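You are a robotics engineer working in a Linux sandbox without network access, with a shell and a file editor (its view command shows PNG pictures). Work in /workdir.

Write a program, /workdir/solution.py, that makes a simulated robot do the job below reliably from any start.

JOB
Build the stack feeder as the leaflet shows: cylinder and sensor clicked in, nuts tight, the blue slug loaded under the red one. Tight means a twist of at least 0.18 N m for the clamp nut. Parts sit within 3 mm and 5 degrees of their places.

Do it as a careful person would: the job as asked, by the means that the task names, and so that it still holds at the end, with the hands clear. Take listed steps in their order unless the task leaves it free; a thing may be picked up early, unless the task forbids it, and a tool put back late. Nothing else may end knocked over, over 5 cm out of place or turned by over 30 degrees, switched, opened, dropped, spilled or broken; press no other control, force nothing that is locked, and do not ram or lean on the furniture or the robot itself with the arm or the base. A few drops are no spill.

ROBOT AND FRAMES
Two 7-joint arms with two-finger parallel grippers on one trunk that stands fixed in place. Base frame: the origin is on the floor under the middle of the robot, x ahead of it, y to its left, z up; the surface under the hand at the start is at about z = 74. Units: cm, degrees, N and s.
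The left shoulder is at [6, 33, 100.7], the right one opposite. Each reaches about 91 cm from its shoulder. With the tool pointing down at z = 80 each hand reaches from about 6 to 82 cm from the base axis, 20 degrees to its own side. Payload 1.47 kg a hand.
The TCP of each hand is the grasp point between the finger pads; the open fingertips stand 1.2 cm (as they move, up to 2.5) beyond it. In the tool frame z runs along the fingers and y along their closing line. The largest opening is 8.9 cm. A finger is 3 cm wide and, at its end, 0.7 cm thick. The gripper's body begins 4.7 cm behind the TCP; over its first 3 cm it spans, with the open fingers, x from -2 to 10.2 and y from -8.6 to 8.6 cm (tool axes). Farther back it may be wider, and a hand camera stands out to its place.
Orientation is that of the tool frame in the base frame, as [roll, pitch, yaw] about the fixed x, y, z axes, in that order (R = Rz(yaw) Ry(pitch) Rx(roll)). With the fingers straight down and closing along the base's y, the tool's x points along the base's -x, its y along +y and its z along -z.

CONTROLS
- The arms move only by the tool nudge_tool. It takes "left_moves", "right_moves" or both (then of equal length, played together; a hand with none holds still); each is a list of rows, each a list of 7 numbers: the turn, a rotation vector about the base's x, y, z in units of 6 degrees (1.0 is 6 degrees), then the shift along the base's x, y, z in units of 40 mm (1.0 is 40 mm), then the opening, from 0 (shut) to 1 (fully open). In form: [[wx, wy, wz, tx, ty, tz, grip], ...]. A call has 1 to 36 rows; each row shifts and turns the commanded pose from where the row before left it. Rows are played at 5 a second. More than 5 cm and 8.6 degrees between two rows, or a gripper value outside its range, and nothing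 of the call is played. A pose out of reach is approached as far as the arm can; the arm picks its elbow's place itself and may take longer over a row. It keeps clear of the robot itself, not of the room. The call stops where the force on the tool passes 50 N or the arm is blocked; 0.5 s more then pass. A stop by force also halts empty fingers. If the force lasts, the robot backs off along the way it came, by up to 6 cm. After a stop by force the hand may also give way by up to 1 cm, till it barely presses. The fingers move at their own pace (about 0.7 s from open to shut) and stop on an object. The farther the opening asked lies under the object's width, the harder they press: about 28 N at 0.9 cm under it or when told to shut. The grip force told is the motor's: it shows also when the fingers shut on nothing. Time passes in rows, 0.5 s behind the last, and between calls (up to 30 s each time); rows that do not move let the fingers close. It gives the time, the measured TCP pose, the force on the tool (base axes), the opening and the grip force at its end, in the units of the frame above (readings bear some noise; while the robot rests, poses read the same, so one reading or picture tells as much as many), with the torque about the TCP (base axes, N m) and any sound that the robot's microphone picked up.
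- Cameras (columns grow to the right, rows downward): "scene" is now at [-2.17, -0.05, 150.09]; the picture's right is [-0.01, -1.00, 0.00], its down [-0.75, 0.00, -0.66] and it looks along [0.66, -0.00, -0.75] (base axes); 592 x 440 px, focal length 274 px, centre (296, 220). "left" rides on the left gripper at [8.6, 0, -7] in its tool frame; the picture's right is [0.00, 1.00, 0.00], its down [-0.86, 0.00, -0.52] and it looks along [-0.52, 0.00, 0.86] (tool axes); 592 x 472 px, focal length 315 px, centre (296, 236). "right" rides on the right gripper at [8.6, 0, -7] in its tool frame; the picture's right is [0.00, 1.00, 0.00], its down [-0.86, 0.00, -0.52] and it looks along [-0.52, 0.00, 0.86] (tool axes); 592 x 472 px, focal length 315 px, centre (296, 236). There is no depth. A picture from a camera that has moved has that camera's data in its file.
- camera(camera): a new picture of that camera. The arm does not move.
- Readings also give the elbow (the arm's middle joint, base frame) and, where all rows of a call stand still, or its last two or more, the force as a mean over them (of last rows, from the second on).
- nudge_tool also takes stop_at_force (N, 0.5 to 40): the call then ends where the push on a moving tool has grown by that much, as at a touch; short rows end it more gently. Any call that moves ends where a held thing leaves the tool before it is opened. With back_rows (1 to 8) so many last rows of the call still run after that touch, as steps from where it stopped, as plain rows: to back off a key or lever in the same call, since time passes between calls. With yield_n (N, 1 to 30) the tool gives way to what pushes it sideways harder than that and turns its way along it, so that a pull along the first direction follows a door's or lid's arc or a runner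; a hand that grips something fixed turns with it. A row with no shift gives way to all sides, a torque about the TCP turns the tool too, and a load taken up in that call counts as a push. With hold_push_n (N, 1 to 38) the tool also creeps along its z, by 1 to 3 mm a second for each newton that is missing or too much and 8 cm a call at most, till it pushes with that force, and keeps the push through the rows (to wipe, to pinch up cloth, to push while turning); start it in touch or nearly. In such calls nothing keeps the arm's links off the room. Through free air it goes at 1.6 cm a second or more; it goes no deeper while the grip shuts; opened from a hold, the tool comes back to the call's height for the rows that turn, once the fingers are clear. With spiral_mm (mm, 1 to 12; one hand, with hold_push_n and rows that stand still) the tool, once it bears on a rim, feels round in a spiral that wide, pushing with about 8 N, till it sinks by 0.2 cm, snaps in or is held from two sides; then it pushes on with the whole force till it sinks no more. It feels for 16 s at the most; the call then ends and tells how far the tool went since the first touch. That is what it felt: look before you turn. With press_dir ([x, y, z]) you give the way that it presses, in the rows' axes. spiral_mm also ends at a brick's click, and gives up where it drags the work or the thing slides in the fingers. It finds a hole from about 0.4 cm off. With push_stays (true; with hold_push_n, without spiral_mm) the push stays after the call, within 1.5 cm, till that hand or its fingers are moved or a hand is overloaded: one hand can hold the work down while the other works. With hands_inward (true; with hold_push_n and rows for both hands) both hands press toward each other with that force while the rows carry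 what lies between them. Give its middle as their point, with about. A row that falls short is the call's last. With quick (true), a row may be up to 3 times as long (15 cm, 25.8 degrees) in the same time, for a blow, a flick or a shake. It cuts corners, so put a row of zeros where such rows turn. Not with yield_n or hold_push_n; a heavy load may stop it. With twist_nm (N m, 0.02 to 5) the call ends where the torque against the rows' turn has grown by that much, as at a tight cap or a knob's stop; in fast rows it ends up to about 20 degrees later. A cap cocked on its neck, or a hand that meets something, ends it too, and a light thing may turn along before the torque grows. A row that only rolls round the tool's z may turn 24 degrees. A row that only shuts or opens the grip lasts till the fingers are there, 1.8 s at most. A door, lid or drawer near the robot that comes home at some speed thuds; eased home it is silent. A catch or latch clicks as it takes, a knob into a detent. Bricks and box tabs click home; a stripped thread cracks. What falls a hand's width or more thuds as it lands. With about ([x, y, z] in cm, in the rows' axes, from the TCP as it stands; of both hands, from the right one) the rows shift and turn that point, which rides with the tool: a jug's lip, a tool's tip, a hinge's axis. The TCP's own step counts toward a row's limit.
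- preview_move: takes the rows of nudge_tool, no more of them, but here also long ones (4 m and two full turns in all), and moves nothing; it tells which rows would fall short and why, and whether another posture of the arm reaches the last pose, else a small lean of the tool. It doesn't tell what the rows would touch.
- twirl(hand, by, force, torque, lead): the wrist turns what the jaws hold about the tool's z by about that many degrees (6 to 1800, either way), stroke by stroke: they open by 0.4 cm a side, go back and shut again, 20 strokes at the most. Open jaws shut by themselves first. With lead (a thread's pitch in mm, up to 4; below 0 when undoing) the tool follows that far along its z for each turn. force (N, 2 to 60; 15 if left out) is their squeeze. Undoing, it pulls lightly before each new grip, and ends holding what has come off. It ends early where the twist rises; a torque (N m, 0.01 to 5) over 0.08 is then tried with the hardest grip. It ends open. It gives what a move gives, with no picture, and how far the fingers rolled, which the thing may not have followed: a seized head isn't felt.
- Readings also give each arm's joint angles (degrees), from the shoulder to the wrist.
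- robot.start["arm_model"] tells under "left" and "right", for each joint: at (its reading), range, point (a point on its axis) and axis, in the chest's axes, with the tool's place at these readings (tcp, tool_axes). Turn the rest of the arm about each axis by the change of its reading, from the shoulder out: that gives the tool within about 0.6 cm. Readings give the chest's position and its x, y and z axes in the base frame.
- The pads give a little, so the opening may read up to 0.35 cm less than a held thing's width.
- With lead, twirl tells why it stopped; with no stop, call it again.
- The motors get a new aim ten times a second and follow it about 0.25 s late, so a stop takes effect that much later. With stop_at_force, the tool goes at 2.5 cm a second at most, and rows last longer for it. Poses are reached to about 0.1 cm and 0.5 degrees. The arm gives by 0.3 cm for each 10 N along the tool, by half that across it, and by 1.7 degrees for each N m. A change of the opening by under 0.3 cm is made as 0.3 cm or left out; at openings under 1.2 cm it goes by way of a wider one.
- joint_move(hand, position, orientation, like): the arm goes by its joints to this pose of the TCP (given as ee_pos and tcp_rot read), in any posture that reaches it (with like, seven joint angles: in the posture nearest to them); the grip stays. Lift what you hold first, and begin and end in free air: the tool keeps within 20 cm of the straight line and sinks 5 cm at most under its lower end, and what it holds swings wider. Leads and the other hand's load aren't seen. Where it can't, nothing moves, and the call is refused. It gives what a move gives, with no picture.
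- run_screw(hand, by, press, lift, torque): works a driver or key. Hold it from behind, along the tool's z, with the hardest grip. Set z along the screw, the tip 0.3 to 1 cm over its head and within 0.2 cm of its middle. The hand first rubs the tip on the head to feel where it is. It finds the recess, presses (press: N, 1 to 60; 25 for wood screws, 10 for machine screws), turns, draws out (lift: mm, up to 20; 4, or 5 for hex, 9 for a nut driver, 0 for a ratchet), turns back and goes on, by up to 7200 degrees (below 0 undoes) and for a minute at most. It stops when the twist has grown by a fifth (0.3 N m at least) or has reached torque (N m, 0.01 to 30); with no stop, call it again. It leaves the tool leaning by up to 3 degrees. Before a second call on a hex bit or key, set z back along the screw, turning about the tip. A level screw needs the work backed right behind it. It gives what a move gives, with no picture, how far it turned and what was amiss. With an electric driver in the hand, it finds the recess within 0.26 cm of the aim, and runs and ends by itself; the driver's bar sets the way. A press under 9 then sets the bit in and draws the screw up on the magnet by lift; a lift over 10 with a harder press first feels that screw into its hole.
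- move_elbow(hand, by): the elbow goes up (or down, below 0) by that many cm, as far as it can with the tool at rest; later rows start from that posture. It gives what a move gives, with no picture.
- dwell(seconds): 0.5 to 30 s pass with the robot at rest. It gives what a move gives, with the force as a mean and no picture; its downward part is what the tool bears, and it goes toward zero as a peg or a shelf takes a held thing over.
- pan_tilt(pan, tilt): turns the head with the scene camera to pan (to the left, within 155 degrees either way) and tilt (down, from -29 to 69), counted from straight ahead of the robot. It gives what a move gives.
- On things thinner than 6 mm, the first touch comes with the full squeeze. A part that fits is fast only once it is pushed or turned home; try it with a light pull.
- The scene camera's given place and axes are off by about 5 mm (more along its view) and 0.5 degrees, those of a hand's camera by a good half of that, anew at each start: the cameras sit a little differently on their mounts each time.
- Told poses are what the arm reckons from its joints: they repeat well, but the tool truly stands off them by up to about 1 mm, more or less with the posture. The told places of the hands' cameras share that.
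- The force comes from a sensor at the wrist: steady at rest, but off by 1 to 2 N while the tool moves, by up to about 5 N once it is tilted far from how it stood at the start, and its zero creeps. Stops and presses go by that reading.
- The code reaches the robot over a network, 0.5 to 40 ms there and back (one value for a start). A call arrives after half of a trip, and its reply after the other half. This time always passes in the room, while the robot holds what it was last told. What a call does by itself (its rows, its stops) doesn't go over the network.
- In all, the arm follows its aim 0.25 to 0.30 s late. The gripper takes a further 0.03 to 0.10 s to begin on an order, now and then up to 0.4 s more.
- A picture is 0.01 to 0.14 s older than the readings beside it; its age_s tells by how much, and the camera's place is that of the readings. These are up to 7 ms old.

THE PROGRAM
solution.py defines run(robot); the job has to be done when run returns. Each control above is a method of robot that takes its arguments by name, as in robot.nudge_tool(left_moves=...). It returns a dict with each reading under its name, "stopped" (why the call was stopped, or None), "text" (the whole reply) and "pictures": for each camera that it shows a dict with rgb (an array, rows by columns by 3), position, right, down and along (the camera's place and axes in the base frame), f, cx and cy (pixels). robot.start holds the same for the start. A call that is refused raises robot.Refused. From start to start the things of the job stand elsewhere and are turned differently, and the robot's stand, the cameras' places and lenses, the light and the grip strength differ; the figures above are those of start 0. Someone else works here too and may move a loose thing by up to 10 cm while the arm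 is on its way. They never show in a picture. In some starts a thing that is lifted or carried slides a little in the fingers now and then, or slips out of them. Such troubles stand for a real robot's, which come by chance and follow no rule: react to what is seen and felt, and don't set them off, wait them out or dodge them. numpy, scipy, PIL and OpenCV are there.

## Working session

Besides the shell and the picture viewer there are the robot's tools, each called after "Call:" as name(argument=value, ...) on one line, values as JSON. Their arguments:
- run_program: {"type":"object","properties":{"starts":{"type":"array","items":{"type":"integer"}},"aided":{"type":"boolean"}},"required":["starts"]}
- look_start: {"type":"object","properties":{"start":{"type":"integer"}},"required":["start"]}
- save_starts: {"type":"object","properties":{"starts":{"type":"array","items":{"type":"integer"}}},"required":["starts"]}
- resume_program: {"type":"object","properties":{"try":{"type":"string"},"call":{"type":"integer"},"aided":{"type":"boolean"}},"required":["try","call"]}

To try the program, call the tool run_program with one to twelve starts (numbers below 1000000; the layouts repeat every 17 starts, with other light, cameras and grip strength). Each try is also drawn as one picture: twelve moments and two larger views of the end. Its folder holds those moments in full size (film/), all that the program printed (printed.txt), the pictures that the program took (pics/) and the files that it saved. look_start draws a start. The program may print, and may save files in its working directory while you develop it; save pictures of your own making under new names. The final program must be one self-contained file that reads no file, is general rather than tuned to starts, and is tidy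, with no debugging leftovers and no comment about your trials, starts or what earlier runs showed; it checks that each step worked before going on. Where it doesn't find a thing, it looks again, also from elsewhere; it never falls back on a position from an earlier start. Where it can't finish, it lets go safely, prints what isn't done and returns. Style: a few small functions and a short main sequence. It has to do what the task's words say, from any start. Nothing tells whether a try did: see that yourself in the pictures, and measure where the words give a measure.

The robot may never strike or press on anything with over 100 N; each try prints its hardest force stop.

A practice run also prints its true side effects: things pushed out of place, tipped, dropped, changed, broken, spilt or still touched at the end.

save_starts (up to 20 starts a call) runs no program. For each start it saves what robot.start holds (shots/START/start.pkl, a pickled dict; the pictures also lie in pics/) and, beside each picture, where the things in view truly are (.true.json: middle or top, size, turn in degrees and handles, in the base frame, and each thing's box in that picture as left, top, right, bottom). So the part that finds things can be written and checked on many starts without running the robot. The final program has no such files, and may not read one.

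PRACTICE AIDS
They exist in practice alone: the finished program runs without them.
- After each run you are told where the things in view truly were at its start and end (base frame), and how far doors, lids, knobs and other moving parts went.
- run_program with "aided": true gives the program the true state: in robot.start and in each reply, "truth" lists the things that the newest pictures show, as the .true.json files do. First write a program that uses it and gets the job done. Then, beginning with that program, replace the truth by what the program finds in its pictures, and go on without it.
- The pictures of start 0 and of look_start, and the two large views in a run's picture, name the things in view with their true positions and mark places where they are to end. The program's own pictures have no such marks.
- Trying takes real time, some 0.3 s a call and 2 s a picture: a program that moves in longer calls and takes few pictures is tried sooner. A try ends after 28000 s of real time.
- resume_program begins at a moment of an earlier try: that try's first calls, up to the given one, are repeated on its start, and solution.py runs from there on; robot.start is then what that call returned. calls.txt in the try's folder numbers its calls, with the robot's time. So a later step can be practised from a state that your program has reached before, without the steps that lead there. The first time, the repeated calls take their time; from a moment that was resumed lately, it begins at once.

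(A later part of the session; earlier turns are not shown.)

```bash
cd /workdir && cat src/*.py | head -520
```

```text
"""Builds the stack feeder of the leaflet.

Each part is found in the pictures, measured by fitting its edge model, regrasped on the table
if it lies the wrong way or out of reach, lined up over its place by the hand camera and put in
by feel. Lengths are in cm, angles in degrees, poses are 4 x 4 matrices in the base frame.
"""
from collections import namedtuple
from contextlib import suppress
from copy import copy
from dataclasses import dataclass
from functools import cache, cached_property
from itertools import product

import cv2
import numpy as np
from numpy.linalg import inv, norm
from scipy.spatial.transform import Rotation


class Trouble(Exception):
    """A step did not work out and has to be tried afresh."""


# ---------------------------------------------------------------- poses

def pose(shift=(0, 0, 0), turn=(0, 0, 0)):
    T = np.eye(4)
    T[:3, :3] = cv2.Rodrigues(np.radians(np.array(turn, float)))[0]
    T[:3, 3] = shift
    return T


def spin(angle):
    return pose(turn=(0, 0, angle))


def raised(T, height):
    return pose((0, 0, height)) @ T


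def backed(T, distance):
    return T @ pose((0, 0, -distance))


def apply(T, points):
    return np.asarray(points) @ T[:3, :3].T + T[:3, 3]


def turn_between(A, B):
    return Rotation.from_matrix(B[:3, :3] @ A[:3, :3].T).as_rotvec(degrees=True)


DOWN = pose(turn=(0, 180, 0))
TABLE = 74


# ---------------------------------------------------------------- shapes

def prism(outline, low, high, axis=2):
    """A convex solid: its face planes, and samples of its edges with direction and both face normals."""
    count, up = len(outline), np.eye(3)[axis]
    foot, head = (np.roll(np.c_[outline, np.full(count, z)], axis + 1, 1) for z in (low, high))
    sides = np.cross(np.roll(foot, -1, 0) - foot, up)
    sides /= norm(sides, axis=1, keepdims=True)
    samples = []
    for i in range(count):
        edges = [(head[i - 1], head[i], sides[i - 1], up, False)]
        if high - low > 0.03:
            edges += [(foot[i - 1], foot[i], sides[i - 1], -up, False),
                      (foot[i], head[i], sides[i - 1], sides[i], count > 4)]
        for a, b, face, other_face, smooth in edges:
            pieces = int(norm(b - a) / 0.273) + 1
            samples += [[*(a + (k + 0.5) / pieces * (b - a)), *((b - a) / pieces), *face, *other_face, smooth]
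                        for k in range(pieces)]
    planes = np.vstack([np.c_[sides, (sides * foot).sum(1)], [*up, high], [*-up, -low]])
    return planes, np.array(samples)


def box(x, y, z):
    """Each extent is a pair of limits or a half width."""
    (x0, x1), (y0, y1), (z0, z1) = (sorted(v) if np.ndim(v) else (-v, v) for v in (x, y, z))
    return prism(np.array([(x0, y0), (x1, y0), (x1, y1), (x0, y1)]), z0, z1)


def rod(radius, span, at=(0, 0), axis=2):
    angles = np.linspace(0, 2 * np.pi, 32 if radius > 0.8 else 16, endpoint=False)
    radius *= 1 + angles[1] ** 2 / 12
    return prism(radius * np.c_[np.cos(angles), np.sin(angles)] + at, *span, axis)


def both(solid):
    """The solid for the side -1 and for the side +1."""
    return solid(-1), solid(1)


class Shape:
    """A union of solids, whose rounded edges seem to lie inside their faces by the bevel."""

    def __init__(self, *solids, bevel=0.005):
        self.solids, self.bevel = solids, bevel
        samples = np.vstack([samples for _, samples in solids])
        self.points = samples[:, :3]
        touching = sum((self.points @ planes[:, :3].T - planes[:, 3]).max(1) < 0.004 for planes, _ in solids)
        self.edges = samples[touching == 1]

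    def moved(self, T):
        """The solids of the shape at the pose T."""
        turn = T[:3, :3].T
        return [(np.c_[planes[:, :3] @ turn, planes[:, 3] + planes[:, :3] @ turn @ T[:3, 3]],
                 np.c_[(apply(T, samples[:, :3]), *(samples[:, k:k + 3] @ turn for k in (3, 6, 9)), samples[:, 12])])
                for planes, samples in self.solids]

    def middle(self, T=np.eye(4)):
        points = apply(T, self.points)
        return (points.min(0) + points.max(0)) / 2

    def entry(self, eye, points):
        """At which share of the way from the eye to each point the shape is met; inf where it is not."""
        first = np.full(len(points), np.inf)
        for planes, _ in self.solids:
            start = (planes[:, :3] @ eye - planes[:, 3] + 0.004)[:, None]
            slope = planes[:, :3] @ (points - eye).T + 1e-12
            share = -start / slope
            enters, leaves = np.where(slope < 0, share, 0).max(0), np.where(slope > 0, share, np.inf).min(0)
            first = np.where((enters > 0) & (enters < leaves), np.minimum(first, enters), first)
        return first

    def seen_from(self, eye):
        """The edge samples that show, and their directions."""
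        sight = eye - self.edges[:, :3]
        one, other = ((self.edges[:, k:k + 3] * sight).sum(1) > 0 for k in (6, 9))
        edges = self.edges[np.where(self.edges[:, 12] > 0, one ^ other, one | other)]
        edges = edges[self.entry(eye, edges[:, :3]) >= 1]
        return edges[:, :3] - self.bevel * (edges[:, 6:9] + edges[:, 9:12]) * (1 - edges[:, 12:]), edges[:, 3:6]


def finger_length(opening):
    """How far the fingertips stand beyond the TCP."""
    return np.sqrt(5.3 ** 2 - (opening / 2 - 1) ** 2) - 2.81


def hand_boxes(opening):
    tip, pad = finger_length(opening), opening / 2
    links = [(0, 0.72, 0, 3.75), (0.7, 1.2, 1.55, 3.75), (0.3, 2, 3.7, 5.7), (1, 3.6, 5.2, 7), (2, 4.9, 6.6, 8.6)]
    fingers = [((-1.55, 1.55), (side * (pad + inner), side * (pad + outer)), (tip - near, tip - far))
               for side in (-1, 1) for inner, outer, near, far in links]
    return fingers + [((-2, 2), (-5, 5), (-4.7, -8)), ((-5.8, 3.8), (-5, 5), (-8, -15)),
                      ((3.8, 11), (-1.5, 1.5), (-6.6, -10)), ((-5, 5), (-5, 5), (-15, -28))]


@cache
def hand_shape(opening):
    return Shape(*(box(*extents) for extents in hand_boxes(opening)))


@cache
def hand_points(opening):
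    """Points on the hand's surface, so close together near the fingers that no stud fits between them."""
    points = []
    for extents in hand_boxes(opening):
        step = 1.1 if max(extents[2]) > -10 else 3
        cloud = np.array(list(product(*(np.linspace(a, b, int(abs(b - a) / step) + 2) for a, b in extents))))
        points.append(cloud[((cloud == cloud[0]) | (cloud == cloud[-1])).any(1)])
    return np.vstack(points)


PLATE = Shape(
    box(14.5, 6, (-1.2, 0)), box((-10.82, -0.77), (-4.77, -3.61), (0, 0.02)),
    box((-11.84, -2.76), 1.25, (0, 0.15)), box((-1.4, -1.05), 1.9, (0, 0.55)),
    box((11.91, 12.91), (3.4, 4.2), (0, 1.5)),
    *both(lambda s: rod(0.3, (0, 4.4), (7.2, 4.2 * s))),
    *both(lambda s: box((-7.3 + 4.61 * s, -7.3 + 4.82 * s), 0.88, (0, 0.72))),
    *(box(x, (2.07 * s, 2.49 * s), (0, 0.85)) for x in ((-1.39, 4.15), (10.23, 13.98)) for s in (-1, 1)),
    *(box(x, (1.37 * s, 1.62 * s), (0, 1.14)) for x in ((-11.55, -10.44), (-4.16, -3.05)) for s in (-1, 1)))
PUSHER = Shape(
    box((-1.5, 3), 2, (0, 2.2)), box((-3, -1.5), 2, (0, 0.65)),
    *both(lambda s: box((-3, -2.1), (0.4 * s, 2 * s), (0.65, 2.2))),
    *both(lambda s: box((-2.1, -1.5), (0.8 * s, 2 * s), (0.65, 2.2))), bevel=0.025)
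CYLINDER = Shape(
    rod(1.1, (-2.9, 2.9), axis=0), rod(0.25, (4.5, 7.4), axis=0), rod(0.68, (7.4, 7.7), axis=0),
    *both(lambda s: box((2.9 * s, 4.5 * s), 1.3, 1.3)),
    *both(lambda s: rod(0.43, (1.3, 2.25), (3.7 * s, 0))), bevel=0.02)
SENSOR = Shape(box(1, 0.8, (0, 4)), box(0.53, 0.42, (-0.04, 0)), box(1.01, 0.81, (1.38, 1.42)),
               box(0.6, (-0.84, -0.8), (1.8, 3.5)), bevel=0.035)
BRIDGE = Shape(
    box(2.8, 5.4, (2.7, 3.5)), rod(2.8, (3.5, 4.7)), rod(2.45, (4.7, 4.72)),
    *both(lambda s: box(2.8, (2.1 * s, 5.4 * s), (0, 2.7))), *both(lambda s: rod(0.34, (3.5, 3.52), (0, 4.2 * s))))
NUT = Shape(rod(1.28, (1.8, 3)), rod(0.72, (0.25, 1.8)), rod(0.95, (0, 0.25)), rod(0.32, (3, 3.02)), bevel=0.015)
TUBE = Shape(rod(2.4, (0, 10)))
SLUG = Shape(rod(2, (0, 2.5)), bevel=0.04)
LEAFLET = Shape(*Shape(box(21, (0, 29.7), (-0.02, 0))).moved(pose((0, 0, 0.55), (61, 0, 0))))


# ---------------------------------------------------------------- parts

X, Y, Z = np.eye(3)
Handle = namedtuple("Handle", "middle across width depth round_about", defaults=[None])
Grasp = namedtuple("Grasp", "tool middle width cost")
UPRIGHT, SIDES, ENDS, OVER = [(0, 0, 0)], [(90, 0, 0), (-90, 0, 0)], [(0, 90, 0), (0, -90, 0)], [(180, 0, 0)]
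GAP = 0.8  # by so much the fingers open wider than a part


@dataclass
class Part:
    name: str
    shape: Shape
    colour: str
    place: tuple       # on the plate
    entry: float       # so far above its place it first meets the assembly
    lies: list         # the turns in which it can lie, the right one first
    handles: list      # where it can be held, the best one first
    symmetry: int = 1  # it fits in so many turns about the vertical
    tips_from: tuple = ()  # turns from which it falls into the right one
    rolls: float = 0       # by about so much it may roll between the pads
    window: tuple = ()     # points of a plum window in its side that faces -y
    base: str = "plate"    # the thing that it is lined up with
    needs: str = ""        # the loose part that has to be in place for it
    push: float = 0        # the force that clicks it in
    thread: float = 0      # so far it is screwed down
    overtravel: float = 0.4  # by so much it is lowered past its place, to be sure that it bears

    @property
    def length(self):
        return np.ptp(self.shape.points, axis=0).max()

    def resting(self, turn):
        """The pose in which the part lies on the origin."""
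        T = pose(turn=turn)
        return pose((*-self.shape.middle(T)[:2], -apply(T, self.shape.points)[:, 2].min())) @ T

    @cached_property
    def grasps(self):
        grasps = []
        pitches = np.add.outer((0, 90, 180, 270), (-30, -15, -7, 0, 7, 15, 30, 45)).ravel()
        for rank, handle in enumerate(self.handles):
            axis, step = (Z, 180) if handle.round_about is None else (handle.round_about, 22.5)
            side = np.roll(handle.across, 1)
            start = pose(handle.middle)
            start[:3, :3] = np.c_[np.cross(handle.across, side), handle.across, side]
            for angle, pitch in product(np.arange(0, 180, step), pitches):
                for flip in (0, 180):
                    T = pose(handle.middle, axis * angle) @ pose(-np.array(handle.middle)) @ start
                    T = T @ pose(turn=Y * pitch) @ spin(flip)
                    depth = min(handle.depth, self.room_for_fingers(T, handle.width))
                    if depth > -0.35:
                        tool = T @ pose(Z * (depth - finger_length(handle.width)))
                        grasps.append(Grasp(tool, handle.middle, handle.width, rank + 2 * (handle.depth - depth)))
        return grasps

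    def room_for_fingers(self, T, width):
        """How far fingertips can go along T before they near a face on which the part may lie."""
        tips = apply(T, list(product((-1.55, 1.55), np.array((-1, 1)) * ((width + GAP) / 2 + 0.72), (0,))))
        low, high, way = self.shape.points.min(0), self.shape.points.max(0), T[:3, 2]
        room = np.where(way > 0, high - tips.max(0), tips.min(0) - low) - 0.2
        facing = np.abs(way) > 0.45
        return (room[facing] / np.abs(way[facing])).min()


def nut(name, y):
    return Part(name, NUT, "black", (7.2, y, 3.5), 1, UPRIGHT + ENDS[:1] + OVER + [(0, 79, 0)],
                [Handle((0, 0, 2.4), X, 2.6, 0.8, Z), Handle((0, 0, 1.5), Z, 3, 0.5)], symmetry=16, thread=0.45)


def slug(colour):
    return Part(colour + " slug", SLUG, colour, (7.2, 0, 12.7), 0.8, UPRIGHT + ENDS[:1],
                [Handle((0, 0, 1.25), X, 4, 0, Z), Handle((0, 0, 1.25), Z, 2.5, 0.5)],
                symmetry=16, base="tube", needs="tube", overtravel=0)


PARTS = {part.name: part for part in (  # in the order of the leaflet
    Part("pusher", PUSHER, "tan", (2.05, 0, 0), 0.85, UPRIGHT + SIDES + ENDS + OVER,
         [Handle((0, 0, 1.1), Y, 4, 0), Handle((0, 0, 1.1), X, 6, 0.2), Handle((0.5, 0, 1.1), Z, 2.2, 0.5)]),
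    Part("cylinder", CYLINDER, "silver", (-7.3, 0, 1.45), 1.45, UPRIGHT + SIDES,
         [Handle((0, 0, 0), Y, 2.2, 0.7, X)], tips_from=((30, 0, 0), (-30, 0, 0)), rolls=2, needs="pusher", push=30),
    Part("sensor", SENSOR, "yellow", (12.41, 3.8, 0.18), 1.3, UPRIGHT + SIDES + ENDS + OVER,
         [Handle((0, 0, 2.2), X, 2, 0.6), Handle((0, 0, 2.2), Y, 1.6, 0.4)],
         window=tuple(product((-0.3, 0, 0.3), (-0.9,), (2.3, 2.7, 3.1))), push=25),
    Part("bridge", BRIDGE, "orange", (7.2, 0, 0), 4.4, UPRIGHT + SIDES[:1] + ENDS[:1] + OVER,
         [Handle((0, 0, 3.1), X, 5.6, 0.55), Handle((0, 3.8, 1.9), X, 5.6, 0.5), Handle((0, 4.4, 1.75), Z, 3.5, 0.5)],
         symmetry=2),
    nut("near nut", -4.2), nut("far nut", 4.2),
    Part("tube", TUBE, "green", (7.2, 0, 3.5), 1.2, UPRIGHT + ENDS[:1],
         [Handle((0, 0, 7.5), X, 4.8, 0.5, Z)], symmetry=16, base="bridge"),
    slug("blue"), slug("red"))}


# ---------------------------------------------------------------- pictures

COLOURS = {  # hue, saturation and brightness, with the table as white
    "tan": ((26, 52), (0.25, 0.54), (0.3, 2)), "yellow": ((28, 60), (0.54, 1), (0.3, 2)),
    "orange": ((-2, 22), (0.35, 1), (0.3, 2)), "red": ((-25, -2), (0.35, 1), (0.3, 2)),
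    "green": ((90, 165), (0.2, 1), (0.15, 2)), "blue": ((200, 235), (0.4, 1), (0.35, 2)),
    "black": ((-60, 300), (0, 0.4), (0, 0.46)), "silver": ((-60, 300), (0, 0.25), (0.4, 0.8)),
    "plum": ((-60, 16), (0.08, 0.8), (0, 0.9))}


def grid(x, y, step, z):
    rows, columns = np.meshgrid(np.arange(x[0], x[1] + 1e-6, step), np.arange(y[0], y[1] + 1e-6, step), indexing="ij")
    return np.stack([rows, columns, np.full_like(rows, z)], -1)


def sample(image, pixels):
    return cv2.remap(image, pixels.astype("f4"), None, cv2.INTER_LINEAR, borderMode=cv2.BORDER_REPLICATE)


class Picture:
    def __init__(self, shot, correction=np.eye(4)):
        self.told = pose(shot["position"])
        self.told[:3, :3] = Rotation.from_matrix(np.c_[shot["right"], shot["down"], shot["along"]]).as_matrix()
        self.pose = self.told @ correction
        self.focal, self.centre = shot["f"], np.array([shot["cx"], shot["cy"]]) - 0.5
        self.screens = []  # shapes, with their poses, that hide what is behind them
        self.image = cv2.GaussianBlur(shot["rgb"].astype("f4"), (0, 0), 0.7)
        pixels = self.project(grid((30, 95), (-50, 50), 1, TABLE))
        table = sample(self.image, pixels)[self.inside(pixels)]
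        self.image /= np.median(table[table.min(1) >= np.percentile(table.min(1), 65)], 0)

    def project(self, points):
        local = apply(inv(self.pose), points)
        return local[..., :2] * (self.focal / np.maximum(local[..., 2:], 1e-3)) + self.centre

    def inside(self, pixels):
        return ((pixels > 3) & (pixels < np.array(self.image.shape[1::-1]) - 4)).all(-1)

    def hidden(self, points, screens=None, beyond=1):
        """Which points lie behind a screen, or with a large `beyond`, on any line of sight to one."""
        hidden = np.zeros(len(points), bool)
        for shape, T in self.screens if screens is None else screens:
            hidden |= shape.entry(apply(inv(T), self.pose[:3, 3]), apply(inv(T), points)) < beyond
        return hidden

    @cached_property
    def masks(self):
        hsv = cv2.cvtColor(self.image, cv2.COLOR_RGB2HSV)
        hsv[..., 0] = (hsv[..., 0] + 60) % 360 - 60
        return {name: (cv2.inRange(hsv, *zip(*np.array(limits, float))) / 255).astype("f4")
                for name, limits in COLOURS.items()}

    def shows(self, colour, points):
        pixels = self.project(points)
        return (sample(self.masks[colour], pixels) > 0.5) & self.inside(pixels)

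    @cached_property
    def edge_maps(self):
        """For eight directions, how clear an edge of that direction lies near each pixel."""
        dx, dy = (cv2.Sobel(self.image, -1, *order, scale=1 / 8) for order in ((1, 0), (0, 1)))
        maps = []
        for angle in np.arange(8) * np.pi / 8:
            across = norm(dx * np.cos(angle) + dy * np.sin(angle), axis=2)
            along = norm(dy * np.cos(angle) - dx * np.sin(angle), axis=2)
            clear = np.clip((across - 1.5 * along - 0.01) / 0.04, 0, 1).astype("f4")
            maps.append(cv2.GaussianBlur(cv2.dilate(clear, np.ones((3, 3))), (0, 0), 1.2))
        return np.array(maps)

    def outline(self, shape, T):
        """The shape's edge samples in view: their points, pixels, normals in the picture and weights."""
        samples, directions = shape.seen_from(apply(inv(T), self.pose[:3, 3]))
        points = apply(T, samples)
        pixels = self.project(points)
        tangents = self.project(apply(T, samples + directions)) - pixels
        lengths = norm(tangents, axis=1) + 1e-9
        keep = self.inside(pixels) & ~self.hidden(points)
        normals = tangents[:, ::-1] * (-1, 1) / lengths[:, None]
        return samples[keep], pixels[keep], normals[keep], np.minimum(lengths[keep] / 4, 1)

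    def nearest_edges(self, pixels, normals, reach):
        """How far along each normal the nearest edge lies, and how clear it is."""
        steps = np.arange(-reach - 1, reach + 1.01, 0.5)
        lines = pixels[:, None] + normals[:, None] * steps[:, None]
        aside = normals[:, None, ::-1] * (-1, 1)
        profiles = sum(sample(self.image, lines + k * aside) for k in (-1, 0, 1)) / 3
        slopes = norm(profiles[:, 2:] - profiles[:, :-2], axis=2)
        before, here, after, steps = slopes[:, :-2], slopes[:, 1:-1], slopes[:, 2:], steps[2:-2]
        peaks = (here >= before) & (here > after)
        best = np.arange(len(pixels)), (np.sqrt(here) * peaks * np.exp(-(steps / reach) ** 2 / 2)).argmax(1)
        bend = np.minimum(before - 2 * here + after, -1e-6)
        offsets = steps + np.clip((before - after) / bend, -1, 1) / 4
        return offsets[best], np.clip((here[best] - 0.012) / 0.04, 0, 1) * peaks[best]


def adjust(sights, spread, reaches):
    """Finds the unknowns that lay the shapes' edges onto those in the pictures.

    A sight is a picture, a shape and a function from the unknowns to the shape's pose. Also returns
    how much edge was found where it should be, and how much was looked for.
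    """
    x, prior = np.zeros(len(spread)), np.diag(1 / np.square(spread))
    for reach in reaches:
        rows = []
        for picture, shape, place in sights:
            points, pixels, normals, weights = picture.outline(shape, place(x))
            if len(points):
                slopes = [((picture.project(apply(place(x + dx), points)) - pixels) * normals).sum(1) * 1e3
                          for dx in np.eye(len(x)) / 1e3]
                rows.append(np.c_[(*picture.nearest_edges(pixels, normals, reach), weights, *slopes)])
        if not rows:
            return x, 0, 1
        rows = np.vstack(rows)
        (offsets, clear, weights), slopes, step = rows[:, :3].T, rows[:, 3:], np.zeros(len(x))
        for _ in range(6):
            trust = weights * clear / (1 + ((offsets - slopes @ step) / (0.3 * reach)) ** 2)
            step = np.linalg.solve((slopes.T * trust) @ slopes + prior, (slopes.T * trust) @ offsets - prior @ x)
        x = x + step
    return x, (weights * np.sqrt(clear) * np.exp(-((offsets - slopes @ step) / 1.3) ** 2)).sum(), weights.sum()


# How unsure a pose is along and about x, y and z
LEVEL = 2, 2, 0.001, 0.01, 0.01, 10           # of a thing on the table
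TUMBLED = 2, 2, 1, 15, 15, 15                 # of one that lies on others
BUILT_IN = 0.2, 0.2, 0.08, 0.01, 0.01, 0.7    # of one that was measured before
PUT_IN = 0.2, 0.2, 0.2, 2, 2, 2               # of one that was just let go in its place
STEADY = 0.04, 0.1, 0.04, 0.1, 0.3, 0.1       # of a held part, in the tool's axes
SLID = 0.1, 0.1, 0.1, 0.1, 0.3, 0.1           # of one that has slid in the fingers
SWUNG = 0.1, 0.1, 0.1, 0.3, 3, 0.3            # of one that has turned in them
Fit = namedtuple("Fit", "pose support score")


def fit(shape, T, pictures, spread=LEVEL, reaches=(6, 4, 2.5, 2), pivot=None):
    pivot = pose(T[:3, 3]) if pivot is None else pivot
    arm = inv(pivot) @ T

    def place(x):
        return pivot @ pose(x[:3], x[3:]) @ arm

    x, found, sought = adjust([(picture, shape, place) for picture in pictures], spread, reaches)
    return Fit(place(x), found / sought, found - 0.45 * sought)


def search(shape, poses, pictures, radius, step):
    """Slides the shape level from each of the poses to where most edges match; the best poses come first."""
    shifts = grid((-radius, radius), (-radius, radius), step, 0).reshape(-1, 3)
    found = []
    for T in poses:
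        scores = np.zeros(len(shifts))
        for picture in pictures:
            points, _, normals, weights = picture.outline(shape, T)
            stride = len(points) // 70 + 1
            pixels = picture.project(apply(T, points[::stride]) + shifts[:, None]).round().astype(int)
            columns, rows = np.moveaxis(np.clip(pixels, 0, np.array(picture.image.shape[1::-1]) - 1), 2, 0)
            ways = np.round(np.arctan2(*normals[::stride].T[::-1]) * 8 / np.pi).astype(int) % 8
            scores += (picture.edge_maps[ways, rows, columns] - 0.3) @ weights[::stride] * stride
        found.append((scores.max(), pose(shifts[scores.argmax()]) @ T))
    return [T for _, T in sorted(found, key=lambda item: -item[0])]


def search_by_colour(shape, colour, spot, pictures, count=800):
    """Shakes the shape from poses turned any way into the patches of its colour; the best poses come first."""
    random = np.random.default_rng(0)
    points = random.choice(shape.points, 60) - shape.middle()
    gaps = [np.sqrt(cv2.distanceTransform((picture.masks[colour] == 0).astype("u1"), cv2.DIST_L2, 3).clip(0, 80))
            for picture in pictures]
    turns, costs = random.normal(size=(count, 4)), np.full(count, np.inf)
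    places = (*spot[:2], TABLE + 4) + random.uniform(-1, 1, (count, 3)) * (4, 4, 2)
    for scale in np.geomspace(1.2, 0.1, 150):
        turned = Rotation.from_rotvec(random.normal(0, scale / 4, (count, 3))) * Rotation.from_quat(turns)
        moved = places + random.normal(0, scale, (count, 3))
        clouds = points @ turned.inv().as_matrix() + moved[:, None]
        outside = sum(sample(gap, picture.project(clouds)).mean(1) for gap, picture in zip(gaps, pictures))
        cost = outside + np.maximum(TABLE - clouds[..., 2].min(1), 0)
        better = cost < costs
        turns[better], places[better], costs[better] = turned.as_quat()[better], moved[better], cost[better]
    turns = Rotation.from_quat(turns).as_rotvec(degrees=True)
    return [pose(places[k], turns[k]) @ pose(-shape.middle()) for k in costs.argsort()]


def distinct(poses, count):
    """The first few of the poses that are turned differently."""
    chosen = []
    for T in poses:
        if len(chosen) < count and all(norm(turn_between(T, other)) > 25 for other in chosen):
            chosen.append(T)
    return chosen


def best_fit(shape, poses, pictures, radius, step):
    return fit(shape, search(shape, poses, pictures, radius, step)[0], pictures)


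def calibrate(pictures, plate):
    """From views of the plate all round: how the camera sits on its mount, and the plate's pose."""
    def moved(x):
        return pose(plate[:3, 3]) @ pose(x[6:9], x[9:]) @ pose(-plate[:3, 3]) @ plate

    def seen_by(picture):
        return lambda x: picture.pose @ inv(picture.pose @ pose(x[:3], x[3:6])) @ moved(x)

    x, found, sought = adjust([(picture, PLATE, seen_by(picture)) for picture in pictures],
                              (0.5,) * 6 + LEVEL, (10, 7, 4, 3, 2, 2))
    return pose(x[:3], x[3:6]), Fit(moved(x), found / sought, found - 0.45 * sought)


# ---------------------------------------------------------------- arms

OPEN = 8.9
REACH = 64.7        # greatest distance from the shoulder to the wrist
WRIST = 24.7, 7.6   # the wrist lies so far behind the TCP and so far beside the tool's axis
ELBOW_UP = [-29, -25, 0, 135, 0, 70, -90]


def lean_of(T):
    """The rotation vector that tips a hand that points down into the direction of T."""
    axis = np.cross((0, 0, -1), T[:3, 2])
    return axis / max(norm(axis), 1e-9) * np.degrees(np.arccos(np.clip(-T[2, 2], -1, 1)))


class Arm:
    def __init__(self, robot, side, sounds):
        self.robot, self.side, self.sounds = robot, side, sounds
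        self.sign = 1 if side == "left" else -1
        self.shoulder = np.add(robot.start["arm_model"][side]["point"][0], robot.start["chest position"])
        self.home = 33, 48 * self.sign, 103
        self.camera_fix = np.eye(4)
        self.opening = OPEN
        self.parked = False
        self.read(robot.start)

    def read(self, reply):
        self.tool = pose(reply[self.side + "_ee_pos"])
        self.tool[:3, :3] = Rotation.from_euler("xyz", reply[self.side + "_tcp_rot"], degrees=True).as_matrix()
        self.width = reply[self.side + "_gripper_width"]
```

```bash
cd /workdir && cat src/d_arm.py src/e_plan.py
```

```text
# ---------------------------------------------------------------- arms

OPEN = 8.9
REACH = 64.7        # greatest distance from the shoulder to the wrist
WRIST = 24.7, 7.6   # the wrist lies so far behind the TCP and so far beside the tool's axis
ELBOW_UP = [-29, -25, 0, 135, 0, 70, -90]


def lean_of(T):
    """The rotation vector that tips a hand that points down into the direction of T."""
    axis = np.cross((0, 0, -1), T[:3, 2])
    return axis / max(norm(axis), 1e-9) * np.degrees(np.arccos(np.clip(-T[2, 2], -1, 1)))


class Arm:
    def __init__(self, robot, side, sounds):
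        self.robot, self.side, self.sounds = robot, side, sounds
        self.sign = 1 if side == "left" else -1
        self.shoulder = np.add(robot.start["arm_model"][side]["point"][0], robot.start["chest position"])
        self.home = 33, 48 * self.sign, 103
        self.camera_fix = np.eye(4)
        self.opening = OPEN
        self.parked = False
        self.read(robot.start)

    def read(self, reply):
        self.tool = pose(reply[self.side + "_ee_pos"])
        self.tool[:3, :3] = Rotation.from_euler("xyz", reply[self.side + "_tcp_rot"], degrees=True).as_matrix()
        self.width = reply[self.side + "_gripper_width"]
        self.roll = reply[self.side + "_joint angles"][6]
        self.sounds.add(str(reply.get("heard")))
        return reply

    def call(self, control, **arguments):
        try:
            return self.read(getattr(self.robot, control)(**arguments))
        except self.robot.Refused as refusal:
            raise Trouble(refusal) from None

    def stretch(self, T):
        """The distance from shoulder to wrist that tool poses need."""
        z = T[..., :3, 2]
        v = T[..., :3, 3] - WRIST[0] * z - self.shoulder
        along = (v * z).sum(-1)
        return np.hypot(along, norm(np.cross(v, z), axis=-1) - WRIST[1])

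    def bearing(self, point):
        return np.degrees(np.arctan2(point[..., 1] - self.shoulder[1], point[..., 0] - self.shoulder[0]))

    def winding(self, T):
        """How far the wrist is wound up, 0 to 360; at both ends the camera is on the shoulder's side."""
        x, z = T[..., :3, 0], T[..., :3, 2]
        level = x[..., :2] + z[..., :2] * (x[..., 2] / (1 - z[..., 2] + 1e-9))[..., None]
        yaw = np.degrees(np.arctan2(-level[..., 1], -level[..., 0]))
        return self.sign * (yaw - self.bearing(T[..., :3, 3])) % 360

    def strain(self, T, lean):
        """The cost of tool poses that lean by so much; inf where the arm cannot take them."""
        stretch, wound = self.stretch(T), np.abs(self.winding(T) - 180)
        bearing = np.radians(self.bearing(T[..., :3, 3]))
        outward = T[..., 0, 2] * np.cos(bearing) + T[..., 1, 2] * np.sin(bearing)
        able = (stretch <= REACH) & (wound < 165 - 0.7 * lean) & (outward < 0.55)
        return np.where(able, lean / 25 + (wound / 165) ** 8 + (stretch / REACH) ** 8 / 2, np.inf)

    def posed(self, point, winding, lean=(0, 0, 0)):
        point = np.array(point, float)
        return pose(point, lean) @ spin(self.bearing(point) + self.sign * winding) @ DOWN

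    def within_reach(self, T, margin=0):
        """T, leaning outward about the TCP as little as the arm's length allows."""
        bearing = np.radians(self.bearing(T[:3, 3]))
        step = pose(turn=(0.25 * np.sin(bearing), -0.25 * np.cos(bearing), 0))[:3, :3]
        T = T.copy()
        for _ in range(160):
            if self.stretch(T) <= REACH - margin:
                break
            T[:3, :3] = step @ T[:3, :3]
        return T

    def path(self, A, B, step=3.5):
        """Poses along the straight line from A to B that do not wind the wrist past its ends."""
        ends = np.array([[*T[:3, 3], self.winding(T), *lean_of(T)] for T in (A, B)])
        count = int(norm(B[:3, 3] - A[:3, 3]) / step) + 1
        while True:
            between = np.linspace(*ends, count + 1)[1:]
            poses = [self.within_reach(self.posed(v[:3], v[3], v[4:])) for v in between]
            widest = max(norm(turn_between(*pair)) for pair in zip([A] + poses, poses))
            if widest < 8 or count > 200:
                return poses
            count = int(count * widest / 7.5) + 1

    def play(self, poses, **options):
        """Takes the tool through the poses in as few calls as possible and returns the last reply."""
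        self.parked = False
        grip = float(np.clip(self.opening / OPEN, 0, 1))
        rows = [[*(turn_between(A, B) / 6).tolist(), *((B[:3, 3] - A[:3, 3]) / 4).tolist(), grip]
                for A, B in zip([self.tool] + poses, poses)]
        for first in range(0, len(rows), 36):
            reply = self.call("nudge_tool", **{self.side + "_moves": rows[first:first + 36]}, **options)
            if reply["stopped"]:
                break
        return reply

    def go(self, *targets, step=3):
        poses = [self.tool]
        for T in targets:
            poses += self.path(poses[-1], T, step)
        stopped = self.play(poses[1:])["stopped"]
        if stopped:
            raise Trouble(stopped)
        if norm(self.tool[:3, 3] - targets[-1][:3, 3]) > 0.2:
            self.ease(targets[-1])
        if norm(self.tool[:3, 3] - targets[-1][:3, 3]) > 0.6:
            raise Trouble(f"the {self.side} hand did not get to its aim")

    def touches(self, target, force=4, step=0.12):
        """Goes slowly to the target; returns what stopped it, if anything did."""
        return self.play(self.path(self.tool, target, step), stop_at_force=force)["stopped"]

    def ease(self, target):
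        stopped = self.touches(target, 8, 0.5)
        if stopped:
            raise Trouble(stopped)

    def lower(self, target, force=4, step=0.12):
        """Goes down until the load bears, and returns there, as the hand gives way after a touch."""
        if self.touches(target, force, step):
            bearing = self.tool
            self.rest()
            self.play([bearing])

    def press(self, force, poses=None, **options):
        self.play(poses or [self.tool] * 8, hold_push_n=force, press_dir=[0, 0, -1], **options)

    def rest(self):
        self.call("dwell", seconds=0.5)

    def grip(self, opening):
        self.opening = opening
        self.play([self.tool])

    def back_off(self, distance):
        self.play(self.path(self.tool, backed(self.tool, distance), 0.7))

    def unwind(self):
        """Rolls the wrist to the middle of its range."""
        angles = np.linspace(0, self.sign * self.roll, int(abs(self.roll) / 15) + 2)[1:]
        self.play([self.tool @ spin(angle) for angle in angles])

    def park(self):
        """Goes home by the joints, which sets the elbow up; where they find no way, the hand goes there first."""
        home = self.posed(self.home, 90)
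        angles = Rotation.from_matrix(home[:3, :3]).as_euler("xyz", degrees=True).tolist()
        for _ in range(2):
            with suppress(Trouble):
                self.call("joint_move", hand=self.side, position=list(self.home), orientation=angles, like=ELBOW_UP)
                break
            self.go(raised(self.tool, home[2, 3] - self.tool[2, 3]), home)
        self.parked = True

    def look(self):
        self.rest()
        picture = Picture(self.robot.camera(camera=self.side)["pictures"][self.side], self.camera_fix)
        picture.screens = [(hand_shape(round(self.width, 1)), self.tool)]
        return picture


# ---------------------------------------------------------------- the table top

CELL = 0.25
GROUND = grid((25, 110), (-65, 65), CELL, TABLE)
BODIES = {"tan": (0.3, 1.9, 2.2), "yellow": (0.3, 1.3, 1.6), "orange": (2.8, 3.4, 4.7), "green": (1.5, 9.5, 10),
          "red": (0.3, 2.2, 2.5), "blue": (0.3, 2.2, 2.5), "black": (1.9, 2.9, 3.5)}  # two heights in it, and its top
DRAB = "black", "silver"


def disc(radius):
    return cv2.getStructuringElement(cv2.MORPH_ELLIPSE, (2 * round(radius / CELL) + 1,) * 2)


def widened(heights, margin):
    return cv2.dilate(heights, disc(margin))


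def cells_of(points):
    cells = np.clip((points[..., :2] - GROUND[0, 0, :2]) / CELL + 0.5, 0, np.array(GROUND.shape[:2]) - 1).astype(int)
    return cells[..., 0], cells[..., 1]


def heights_of(things):
    heights = np.zeros(GROUND.shape[:2], "f4")
    for shape, T in things:
        area = tuple(slice(cells.min(), cells.max() + 1) for cells in cells_of(apply(T, shape.points)))
        share = shape.entry(apply(inv(T), T[:3, 3] + 1e4 * Z), apply(inv(T), GROUND[area].reshape(-1, 3)))
        heights[area] = np.maximum(heights[area], ((1 - share) * (T[2, 3] + 1e4 - TABLE)).reshape(heights[area].shape))
    return heights


def footprints(picture, colour, levels, known):
    """The cells above which the picture shows the colour at all these heights, apart from known things."""
    hit = np.all([picture.shows(colour, GROUND + level * Z) for level in levels], 0)
    screens = [thing for thing in picture.screens + known if thing[0] is not PLATE or colour in DRAB]
    hit[hit] = ~picture.hidden(GROUND[hit] + levels[0] * Z, screens, beyond=np.inf)
    return hit


def bare_table(picture, level):
    """The cells that look bright, and about as bright as anything near them."""
    here = sample(picture.image.min(2), picture.project(GROUND + level * Z))
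    near = cv2.morphologyEx(cv2.GaussianBlur(here, (0, 0), 1.5), cv2.MORPH_CLOSE, np.ones((41, 41)))
    return (here > 0.85 * near) & (near > 0.65)


def sightings(part, picture, known):
    """Places where the picture shows a patch of the part's colour; those of its size that stand alone come first."""
    level = 0.8 * part.shape.middle(part.resting(part.lies[0]))[2]
    area = 1.3 * np.prod(np.ptp(part.shape.points, axis=0)) ** (2 / 3) / CELL ** 2
    bare = bare_table(picture, level)
    patches = (footprints(picture, part.colour, [level], known) & ~bare).astype("u1")
    if part.colour in DRAB:
        patches = cv2.morphologyEx(patches, cv2.MORPH_OPEN, np.ones((4, 4)))
    count, labels = cv2.connectedComponents(cv2.morphologyEx(patches, cv2.MORPH_CLOSE, disc(0.75)))
    found = []
    for patch in ((labels == label).astype("u1") for label in range(1, count)):
        misfit = abs(np.log(patch.sum() / area))
        if misfit < 2:
            rim = widened(patch, 2.5) > widened(patch, 1.25)
            found.append((misfit - 4 * min(bare[rim].mean(), 0.75), GROUND[patch > 0].mean(0)))
    return [spot for _, spot in sorted(found, key=lambda item: item[0]) if spot[0] < 92 and abs(spot[1]) < 58]


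class Surroundings:
    """How high things stand on the table: those known by shape, and those that show in the pictures."""

    def __init__(self, known, pictures, without=()):
        seen = np.max([footprints(picture, colour, levels, [*known, *without]) * np.float32(top)
                       for picture in pictures for colour, (*levels, top) in BODIES.items()], 0)
        seen = cv2.morphologyEx(seen, cv2.MORPH_OPEN, np.ones((3, 3)))
        vacated, built = widened(heights_of(without), 1) > 0, heights_of(known)
        self.heights = np.where(built > 0, built, seen * ~vacated)
        self.free = (bare_table(pictures[0], 0.5) | vacated) & (self.heights == 0)
        self.layers = np.dstack([built] + [widened(self.heights, margin) for margin in (0.25, 0.75, 1.75)])

    def including(self, shape, T):
        more = copy(self)
        more.layers = np.maximum(self.layers, widened(heights_of([(shape, T)]), 1.75)[..., None] * (0, 0, 0, 1))
        return more

    def crowding(self, points):
        """The cost of each set of points standing where it does, by how near it comes to things."""
        inside = (self.layers[cells_of(points)] + TABLE + 0.1 > points[..., 2:]).any(-2)
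        return inside @ (1e4, 20, 3, 0.7)

    def shortfall(self, points):
        """How much higher the points have to be to pass over everything."""
        return (np.maximum(self.layers[..., -1][cells_of(points)], 2) + TABLE + 1.5 - points[..., 2]).max()

    def free_spots(self, radius):
        free = cv2.distanceTransform(self.free.astype("u1"), cv2.DIST_L2, 5) * CELL
        free[(np.abs(GROUND[..., 0] - 52) > 14) | (np.abs(GROUND[..., 1]) > 30)] = 0
        spots = []
        while free.max() > radius and len(spots) < 8:
            spots.append(GROUND.reshape(-1, 3)[free.argmax()])
            free[norm(GROUND - spots[-1], axis=2) < 7] = 0
        return spots


# ---------------------------------------------------------------- planning

Move = namedtuple("Move", "arm grasp target final")


def effort(arms, grasps, places, around, lean_limit=62, lift=2):
    """The cost of holding a part at each of the places, by each arm with each grasp."""
    tools = np.array(places)[:, None] @ np.array([grasp.tool for grasp in grasps])
    widths = np.array([grasp.width for grasp in grasps])
    lean = np.degrees(np.arccos(np.clip(-tools[..., 2, 2], -1, 1)))
    costs = np.array([arm.strain(raised(tools, lift), lean) for arm in arms]) + np.where(lean > lean_limit, np.inf, 0)
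    for place, width in product(range(len(places)), set(widths)):
        usable = np.isfinite(costs[:, place]).any(0) & (widths == width)
        T, hand = tools[place, usable].astype("f4"), hand_points(width + GAP).astype("f4")
        costs[:, place, usable] += around.crowding(hand @ T[:, :3, :3].transpose(0, 2, 1) + T[:, None, :3, 3])
    return np.hstack(costs + np.array([grasp.cost for grasp in grasps]) / 2)


def grasps_for(arms, part, start, around):
    """The part's grasps; where it lies hemmed in, also those that take it with the edge of the pads."""
    if effort(arms, part.grasps, [start], around).min() < 20:
        return part.grasps
    edgewise = [grasp._replace(tool=grasp.tool @ pose(X * shift), cost=grasp.cost + 4)
                for grasp in part.grasps for shift in (-1.1, 1.1)]
    costs = effort(arms, edgewise, [start], around).reshape(len(arms), -1).min(0)
    return part.grasps + [grasp for grasp, cost in zip(edgewise, costs) if cost < 100]


def plan(arms, part, start, goals, around, setbacks):
    """The next move on the cheapest way to one of the goals, which may lead by way of free spots on the table.

    After repeated setbacks the costs are blurred, so that other moves get their chance.
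    """
    def blurred(costs):
        return costs + max(setbacks - 1, 0) * np.random.default_rng(setbacks).random(costs.shape)

    targets = [goal @ spin(360 * k / part.symmetry) for goal in goals for k in range(part.symmetry)]
    finals, grasps = len(targets), grasps_for(arms, part, start, around)
    picking = blurred(effort(arms, grasps, [start], around)[0])
    placing = blurred(effort(arms, grasps, targets, around, 20, part.entry + 1))
    spots = around.free_spots(part.length / 2 + 1)
    if spots and (picking + placing).min() > 4:
        lies = [part.resting(turn) for turn in (*part.lies, *part.tips_from)]
        stops = [pose(spot) @ spin(yaw) @ lie for spot in spots for yaw in range(0, 360, 30) for lie in lies]
        holding = blurred(effort(arms, grasps, stops, around))
        onward = np.full(holding.shape, np.inf)
        for _ in range(4):
            remaining = (holding + np.minimum(placing.min(0), onward.min(0))).min(1).reshape(-1, len(lies))
            remaining[:, len(part.lies):] = remaining[:, :1]
            onward = holding + 4 + remaining.reshape(-1, 1)
        placing, targets = np.vstack([placing, onward]), targets + stops
    total = picking + placing
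    if total.min() > 1e3:
        raise Trouble("no hand can get at it")
    target, choice = np.unravel_index(total.argmin(), total.shape)
    arm, grasp = divmod(choice, len(grasps))
    return Move(arms[arm], grasps[grasp], targets[target], target < finals)
```

```bash
cd /workdir && cat src/f_look.py
```

```text
# ---------------------------------------------------------------- looking

CAMERA = 8.65, 0, -7  # where a hand's camera sits


def travel(arm, target, around, load=np.empty((0, 3))):
    """Takes the hand, and the points of its load, over everything on the table to the target."""
    points = np.vstack([hand_points(round(arm.width, 1)), hand_points(round(arm.opening or arm.width, 1)), load])
    ends = arm.tool, target
    height = max(T[2, 3] + around.shortfall(apply(T, points)) for T in [arm.tool] + arm.path(*ends, 1))
    arm.go(*(raised(T, max(0, height - T[2, 3])) for T in ends))
    if height > target[2, 3] + 0.01:
        arm.ease(target)


def look_from(arm, T, around):
    T = arm.within_reach(T)
    arm.opening = OPEN
    travel(arm, raised(T, max(0, around.shortfall(apply(T, hand_points(OPEN))))), around)
    return arm.look()


def look_at(arm, point, winding, around, height=15):
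    return look_from(arm, arm.posed((*point[:2], TABLE + height), winding) @ pose((3, 0, 0)), around)


class Bench:
    """The robot, and what is known of the table: the plate, the leaflet and the parts that are built in."""

    def __init__(self, robot):
        self.robot = robot
        self.sounds = set()
        self.arms = [Arm(robot, side, self.sounds) for side in ("left", "right")]
        self.scene_fix = np.eye(4)
        self.things = {}
        self.around = None
        self.let_go_at = []

    @property
    def known(self):
        return list(self.things.values())

    @property
    def clicked(self):
        return any("snap" in sound for sound in self.sounds)

    def all_but(self, *names):
        return [thing for name, thing in self.things.items() if name not in names]

    def place_of(self, part):
        return self.things["plate"][1] @ pose(part.place)

    def nearest_arm(self, point):
        """The arm nearest to the point, with the other one out of its way."""
        near = min(self.arms, key=lambda arm: norm(point - arm.shoulder))
        self.clear_for(near)
        return near

    def clear_for(self, arm):
        self.withdraw(*(other for other in self.arms if other is not arm))

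    def withdraw(self, *arms):
        for arm in arms:
            if not arm.parked:
                if self.around:
                    with suppress(Trouble):
                        travel(arm, arm.posed(arm.home, np.clip(arm.winding(arm.tool), 45, 315)), self.around)
                arm.park()

    def overview(self):
        self.withdraw(*self.arms)
        return Picture(self.robot.camera(camera="scene")["pictures"]["scene"], self.scene_fix)

    def scan(self):
        scene = self.overview()
        self.around = Surroundings(self.known, [scene])
        return scene

    def look_round(self, point):
        arm = self.nearest_arm(point)
        windings = sorted((45, 315), key=lambda winding: abs(winding - arm.winding(arm.tool)))
        return [look_at(arm, point, winding, self.around) for winding in windings]


def calibrate_hand(arm, plate):
    """Looks at the plate from all round, corrects the hand's camera by it and returns the pictures and the plate."""
    pictures = []
    for winding in (20, 120, 220, 320):
        T = arm.posed((*plate[:2, 3], TABLE + 19), winding) @ pose((3, 0, 0))
        T[0, 3] = min(T[0, 3], plate[0, 3])
        arm.go(arm.within_reach(T))
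        pictures.append(arm.look())
    arm.park()
    fix, found = calibrate(pictures, best_fit(PLATE, [plate], pictures, 3, 0.2).pose)
    print("calibrated", arm.side, fix[:3, 3], turn_between(np.eye(4), fix), found.pose[:3, 3], round(found.support, 2))  #D
    if found.support < 0.6:
        raise Trouble("the base plate is not found")
    arm.camera_fix = arm.camera_fix @ fix
    for picture in pictures:
        picture.pose = picture.told @ arm.camera_fix
    return pictures, found.pose


def survey(bench, _setbacks):
    """Finds the plate and the leaflet, and corrects all cameras by the plate."""
    bench.robot.pan_tilt(pan=0, tilt=50)
    scene = bench.overview()
    facing = [spin(angle) for angle in range(-124, -55, 2)]
    plate = best_fit(PLATE, [pose((65, 0, TABLE + 1.2)) @ T for T in facing], [scene], 22, 0.6).pose
    views = []
    for arm in bench.arms:
        pictures, plate = calibrate_hand(arm, plate)
        views += pictures
    plate = fit(PLATE, plate, views).pose
    scene.pose = pose(plate[:3, 3] - best_fit(PLATE, [plate], [scene], 4, 0.3).pose[:3, 3]) @ scene.pose
    bench.scene_fix = inv(scene.told) @ scene.pose
    leaflet = best_fit(LEAFLET, [pose((80, 0, TABLE)) @ T for T in facing], [scene], 25, 0.6).pose
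    leaflet = best_fit(LEAFLET, [leaflet], [scene, *views], 3, 0.2).pose
    bench.things = {"plate": (PLATE, plate), "leaflet": (LEAFLET, leaflet)}
    return True


def coloured(part, T, picture):
    """The share of the part at T that shows its colour."""
    middle = part.shape.middle()
    points = apply(T, middle + 0.7 * (part.shape.points - middle))
    return picture.shows(part.colour, points[None])[0, ~picture.hidden(points)].mean()


def window_seen(part, T, picture):
    """From 1, where the part's window faces the camera and shows, to -1, where it is missing."""
    if not part.window:
        return 0
    points = apply(T, part.window)
    sight = picture.pose[:3, 3] - points[0]
    shows = np.where(picture.shows("plum", points[None])[0], 1, -1) * ~picture.hidden(points)
    return max(0, -T[:3, 1] @ sight / norm(sight)) * shows.mean()


def likely_poses(part, spot, pictures, thorough):
    """Lists of fits of the part near the spot: on the table and then, if thorough, on top of other things."""
    lies = [spin(yaw) @ part.resting(turn) for turn in part.lies for yaw in range(0, 360, 8)]
    near = max(3, 0.37 * part.length)
    tries = [([0], near, 0.2, LEVEL), ([0], 7, 0.25, LEVEL), ([0.7, 1.3, 2.1, 3.4, 4.8], 5, 0.25, TUMBLED)]
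    for heights, radius, step, spread in tries if thorough else tries[:1]:
        poses = [pose((*spot[:2], TABLE + height)) @ T for height in heights for T in lies]
        poses = search(part.shape, poses, pictures, radius, step)
        yield [fit(part.shape, T, pictures, spread) for T in distinct(poses, 16)]
    if thorough and part.colour not in DRAB:
        poses = search_by_colour(part.shape, part.colour, spot, pictures)
        yield [fit(part.shape, T, pictures, TUMBLED, (12, 9, 6, 4, 2.5, 2)) for T in distinct(poses, 24)]


def recognise(part, spot, pictures, thorough):
    """The pose of the part near the spot, or None."""
    def merit(found):
        return found.score + 60 * sum(window_seen(part, found.pose, picture) for picture in pictures)

    best = Fit(None, 0, -np.inf)
    for fits in likely_poses(part, spot, pictures, thorough):
        found = max(fits, key=merit)
        shares = [coloured(part, found.pose, picture) for picture in pictures]
        print("recognised", part.name, spot, found.pose[:3, 3], turn_between(np.eye(4), found.pose).round(), round(found.support, 2), np.round(shares, 2))  #D
        debug(pictures[-1], [(part.shape, found.pose)], "r")  #D
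        if found.support > 0.5 and max(shares) > 0.25 and found.score > best.score:
            best = found
        if best.support > 0.68:
            break
    return best.pose


def inspect(bench, part, spot, thorough):
    """Looks for the part at the spot, and again where it is seen, so that no likeness is taken for its pose."""
    for _ in range(3):
        pictures = bench.look_round(spot)
        for picture in pictures:
            picture.screens += [thing for thing in bench.known if thing[0] is part.shape]
        T = recognise(part, spot, pictures, thorough)
        if T is None or norm((apply(T, part.shape.middle()) - spot)[:2]) < 1.3:
            break
        spot = apply(T, part.shape.middle())
    return T, pictures


def places_to_look(bench, part, scene, thorough):
    yield from bench.let_go_at[-1:]
    yield from sightings(part, scene, bench.known)[:2]
    if thorough:
        yield bench.place_of(part)[:3, 3]
        yield from bench.let_go_at[-3:-1]
        for point in product((48, 68), (35, 12), (TABLE,)):
            for side in (1, -1):
                view = np.multiply(point, (1, side, 1))
                picture = look_at(bench.nearest_arm(view), view, 60, bench.around, 27)
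                yield from sightings(part, picture, bench.known)[:1]


def find(bench, part, thorough):
    """The pose of the loose part; also maps its surroundings."""
    scene = bench.scan()
    for spot in places_to_look(bench, part, scene, thorough):
        T, pictures = inspect(bench, part, spot, thorough)
        if T is not None:
            bench.around = Surroundings(bench.known, [scene, *pictures], [(part.shape, T)])
            return T
    raise Trouble("it is nowhere to be seen")


def slug_offset(bench):
    """Looks in at the outlet: by how much the blue slug's foot stands out of its place; None if it is not there."""
    plate = bench.things["plate"][1]
    view = plate @ pose((16, 0, 8)) @ spin(180) @ DOWN
    picture = look_from(bench.nearest_arm(apply(plate, 45 * X)), view, bench.around)
    picture.screens += bench.all_but("plate")
    plate = fit(PLATE, plate, [picture], BUILT_IN).pose
    offsets, angles = np.arange(-0.8, 6, 0.02), np.linspace(-0.4, 0.4, 15)
    rims = np.c_[7.2 + 1.96 * np.cos(angles), 1.96 * np.sin(angles), 0.04 + 0 * angles] + offsets[:, None, None] * X
    colours = sample(picture.image, picture.project(apply(plate, rims))).mean(1)
    blueness = (colours[:, 2] - colours[:, 0]) / colours.sum(1)
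    rim = offsets[(blueness[:-18] - blueness[18:]).argmax() + 9]
    print("  outlet", rim.round(2), (blueness[:-18] - blueness[18:]).max().round(3), blueness[::10][:14])  #D
    debug(picture, [(SLUG, plate @ pose((7.2 + rim, 0, 0)))], "o")  #D
    return rim if blueness.max() > 0.18 else None


def red_on_top(bench, slug):
    """Looks down the tube whether the red slug is on top in it, and no higher than on one other."""
    mouth = bench.place_of(slug)
    level = raised(mouth, 2.5 - slug.place[2])
    arm = bench.nearest_arm(mouth[:3, 3])
    over = arm.posed(mouth[:3, 3] + 15 * Z, 180) @ pose(turn=(0, 14, 0)) @ pose(-np.array(CAMERA))
    picture = look_from(arm, over, bench.around)
    found = fit(SLUG, level, [picture], (0.1, 0.1, 2, 0.01, 0.01, 0.01))
    top = sample(picture.image, picture.project(apply(level, grid((-1, 1), (-1, 1), 0.25, 2.5)))).mean((0, 1))
    print("  in tube", (found.pose - level)[:3, 3], round(found.support, 2), top)  #D
    debug(picture, [(SLUG, found.pose)], "c")  #D
    return found.support > 0.5 and (found.pose - level)[2, 3] < 1.2 and top[0] > 1.2 * top[2]


def sits(bench, part, proud=0):
    """Looks whether the part is in its place, or at most so far above it."""
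    if part.shape is SLUG:
        return red_on_top(bench, part) if part.colour == "red" else slug_offset(bench) is not None
    pictures = bench.look_round(bench.place_of(part)[:3, 3])
    for picture in pictures:
        picture.screens += bench.all_but("plate", part.name)
    place = fit(*bench.things["plate"], pictures, BUILT_IN).pose @ pose(part.place)
    found = fit(part.shape, raised(place, proud / 2), pictures, PUT_IN)
    off = (found.pose - place)[:3, 3]
    print("  sits", off, turn_between(place, found.pose).round(1), round(found.support, 2), np.round([coloured(part, found.pose, picture) for picture in pictures], 2))  #D
    debug(pictures[-1], [(part.shape, found.pose)], "c")  #D
    return (found.support > 0.45 and max(coloured(part, found.pose, picture) for picture in pictures) > 0.25
            and norm(off[:2]) < 0.27 and off[2] < 0.25 + proud and norm(turn_between(place, found.pose)) < 4.5)
```

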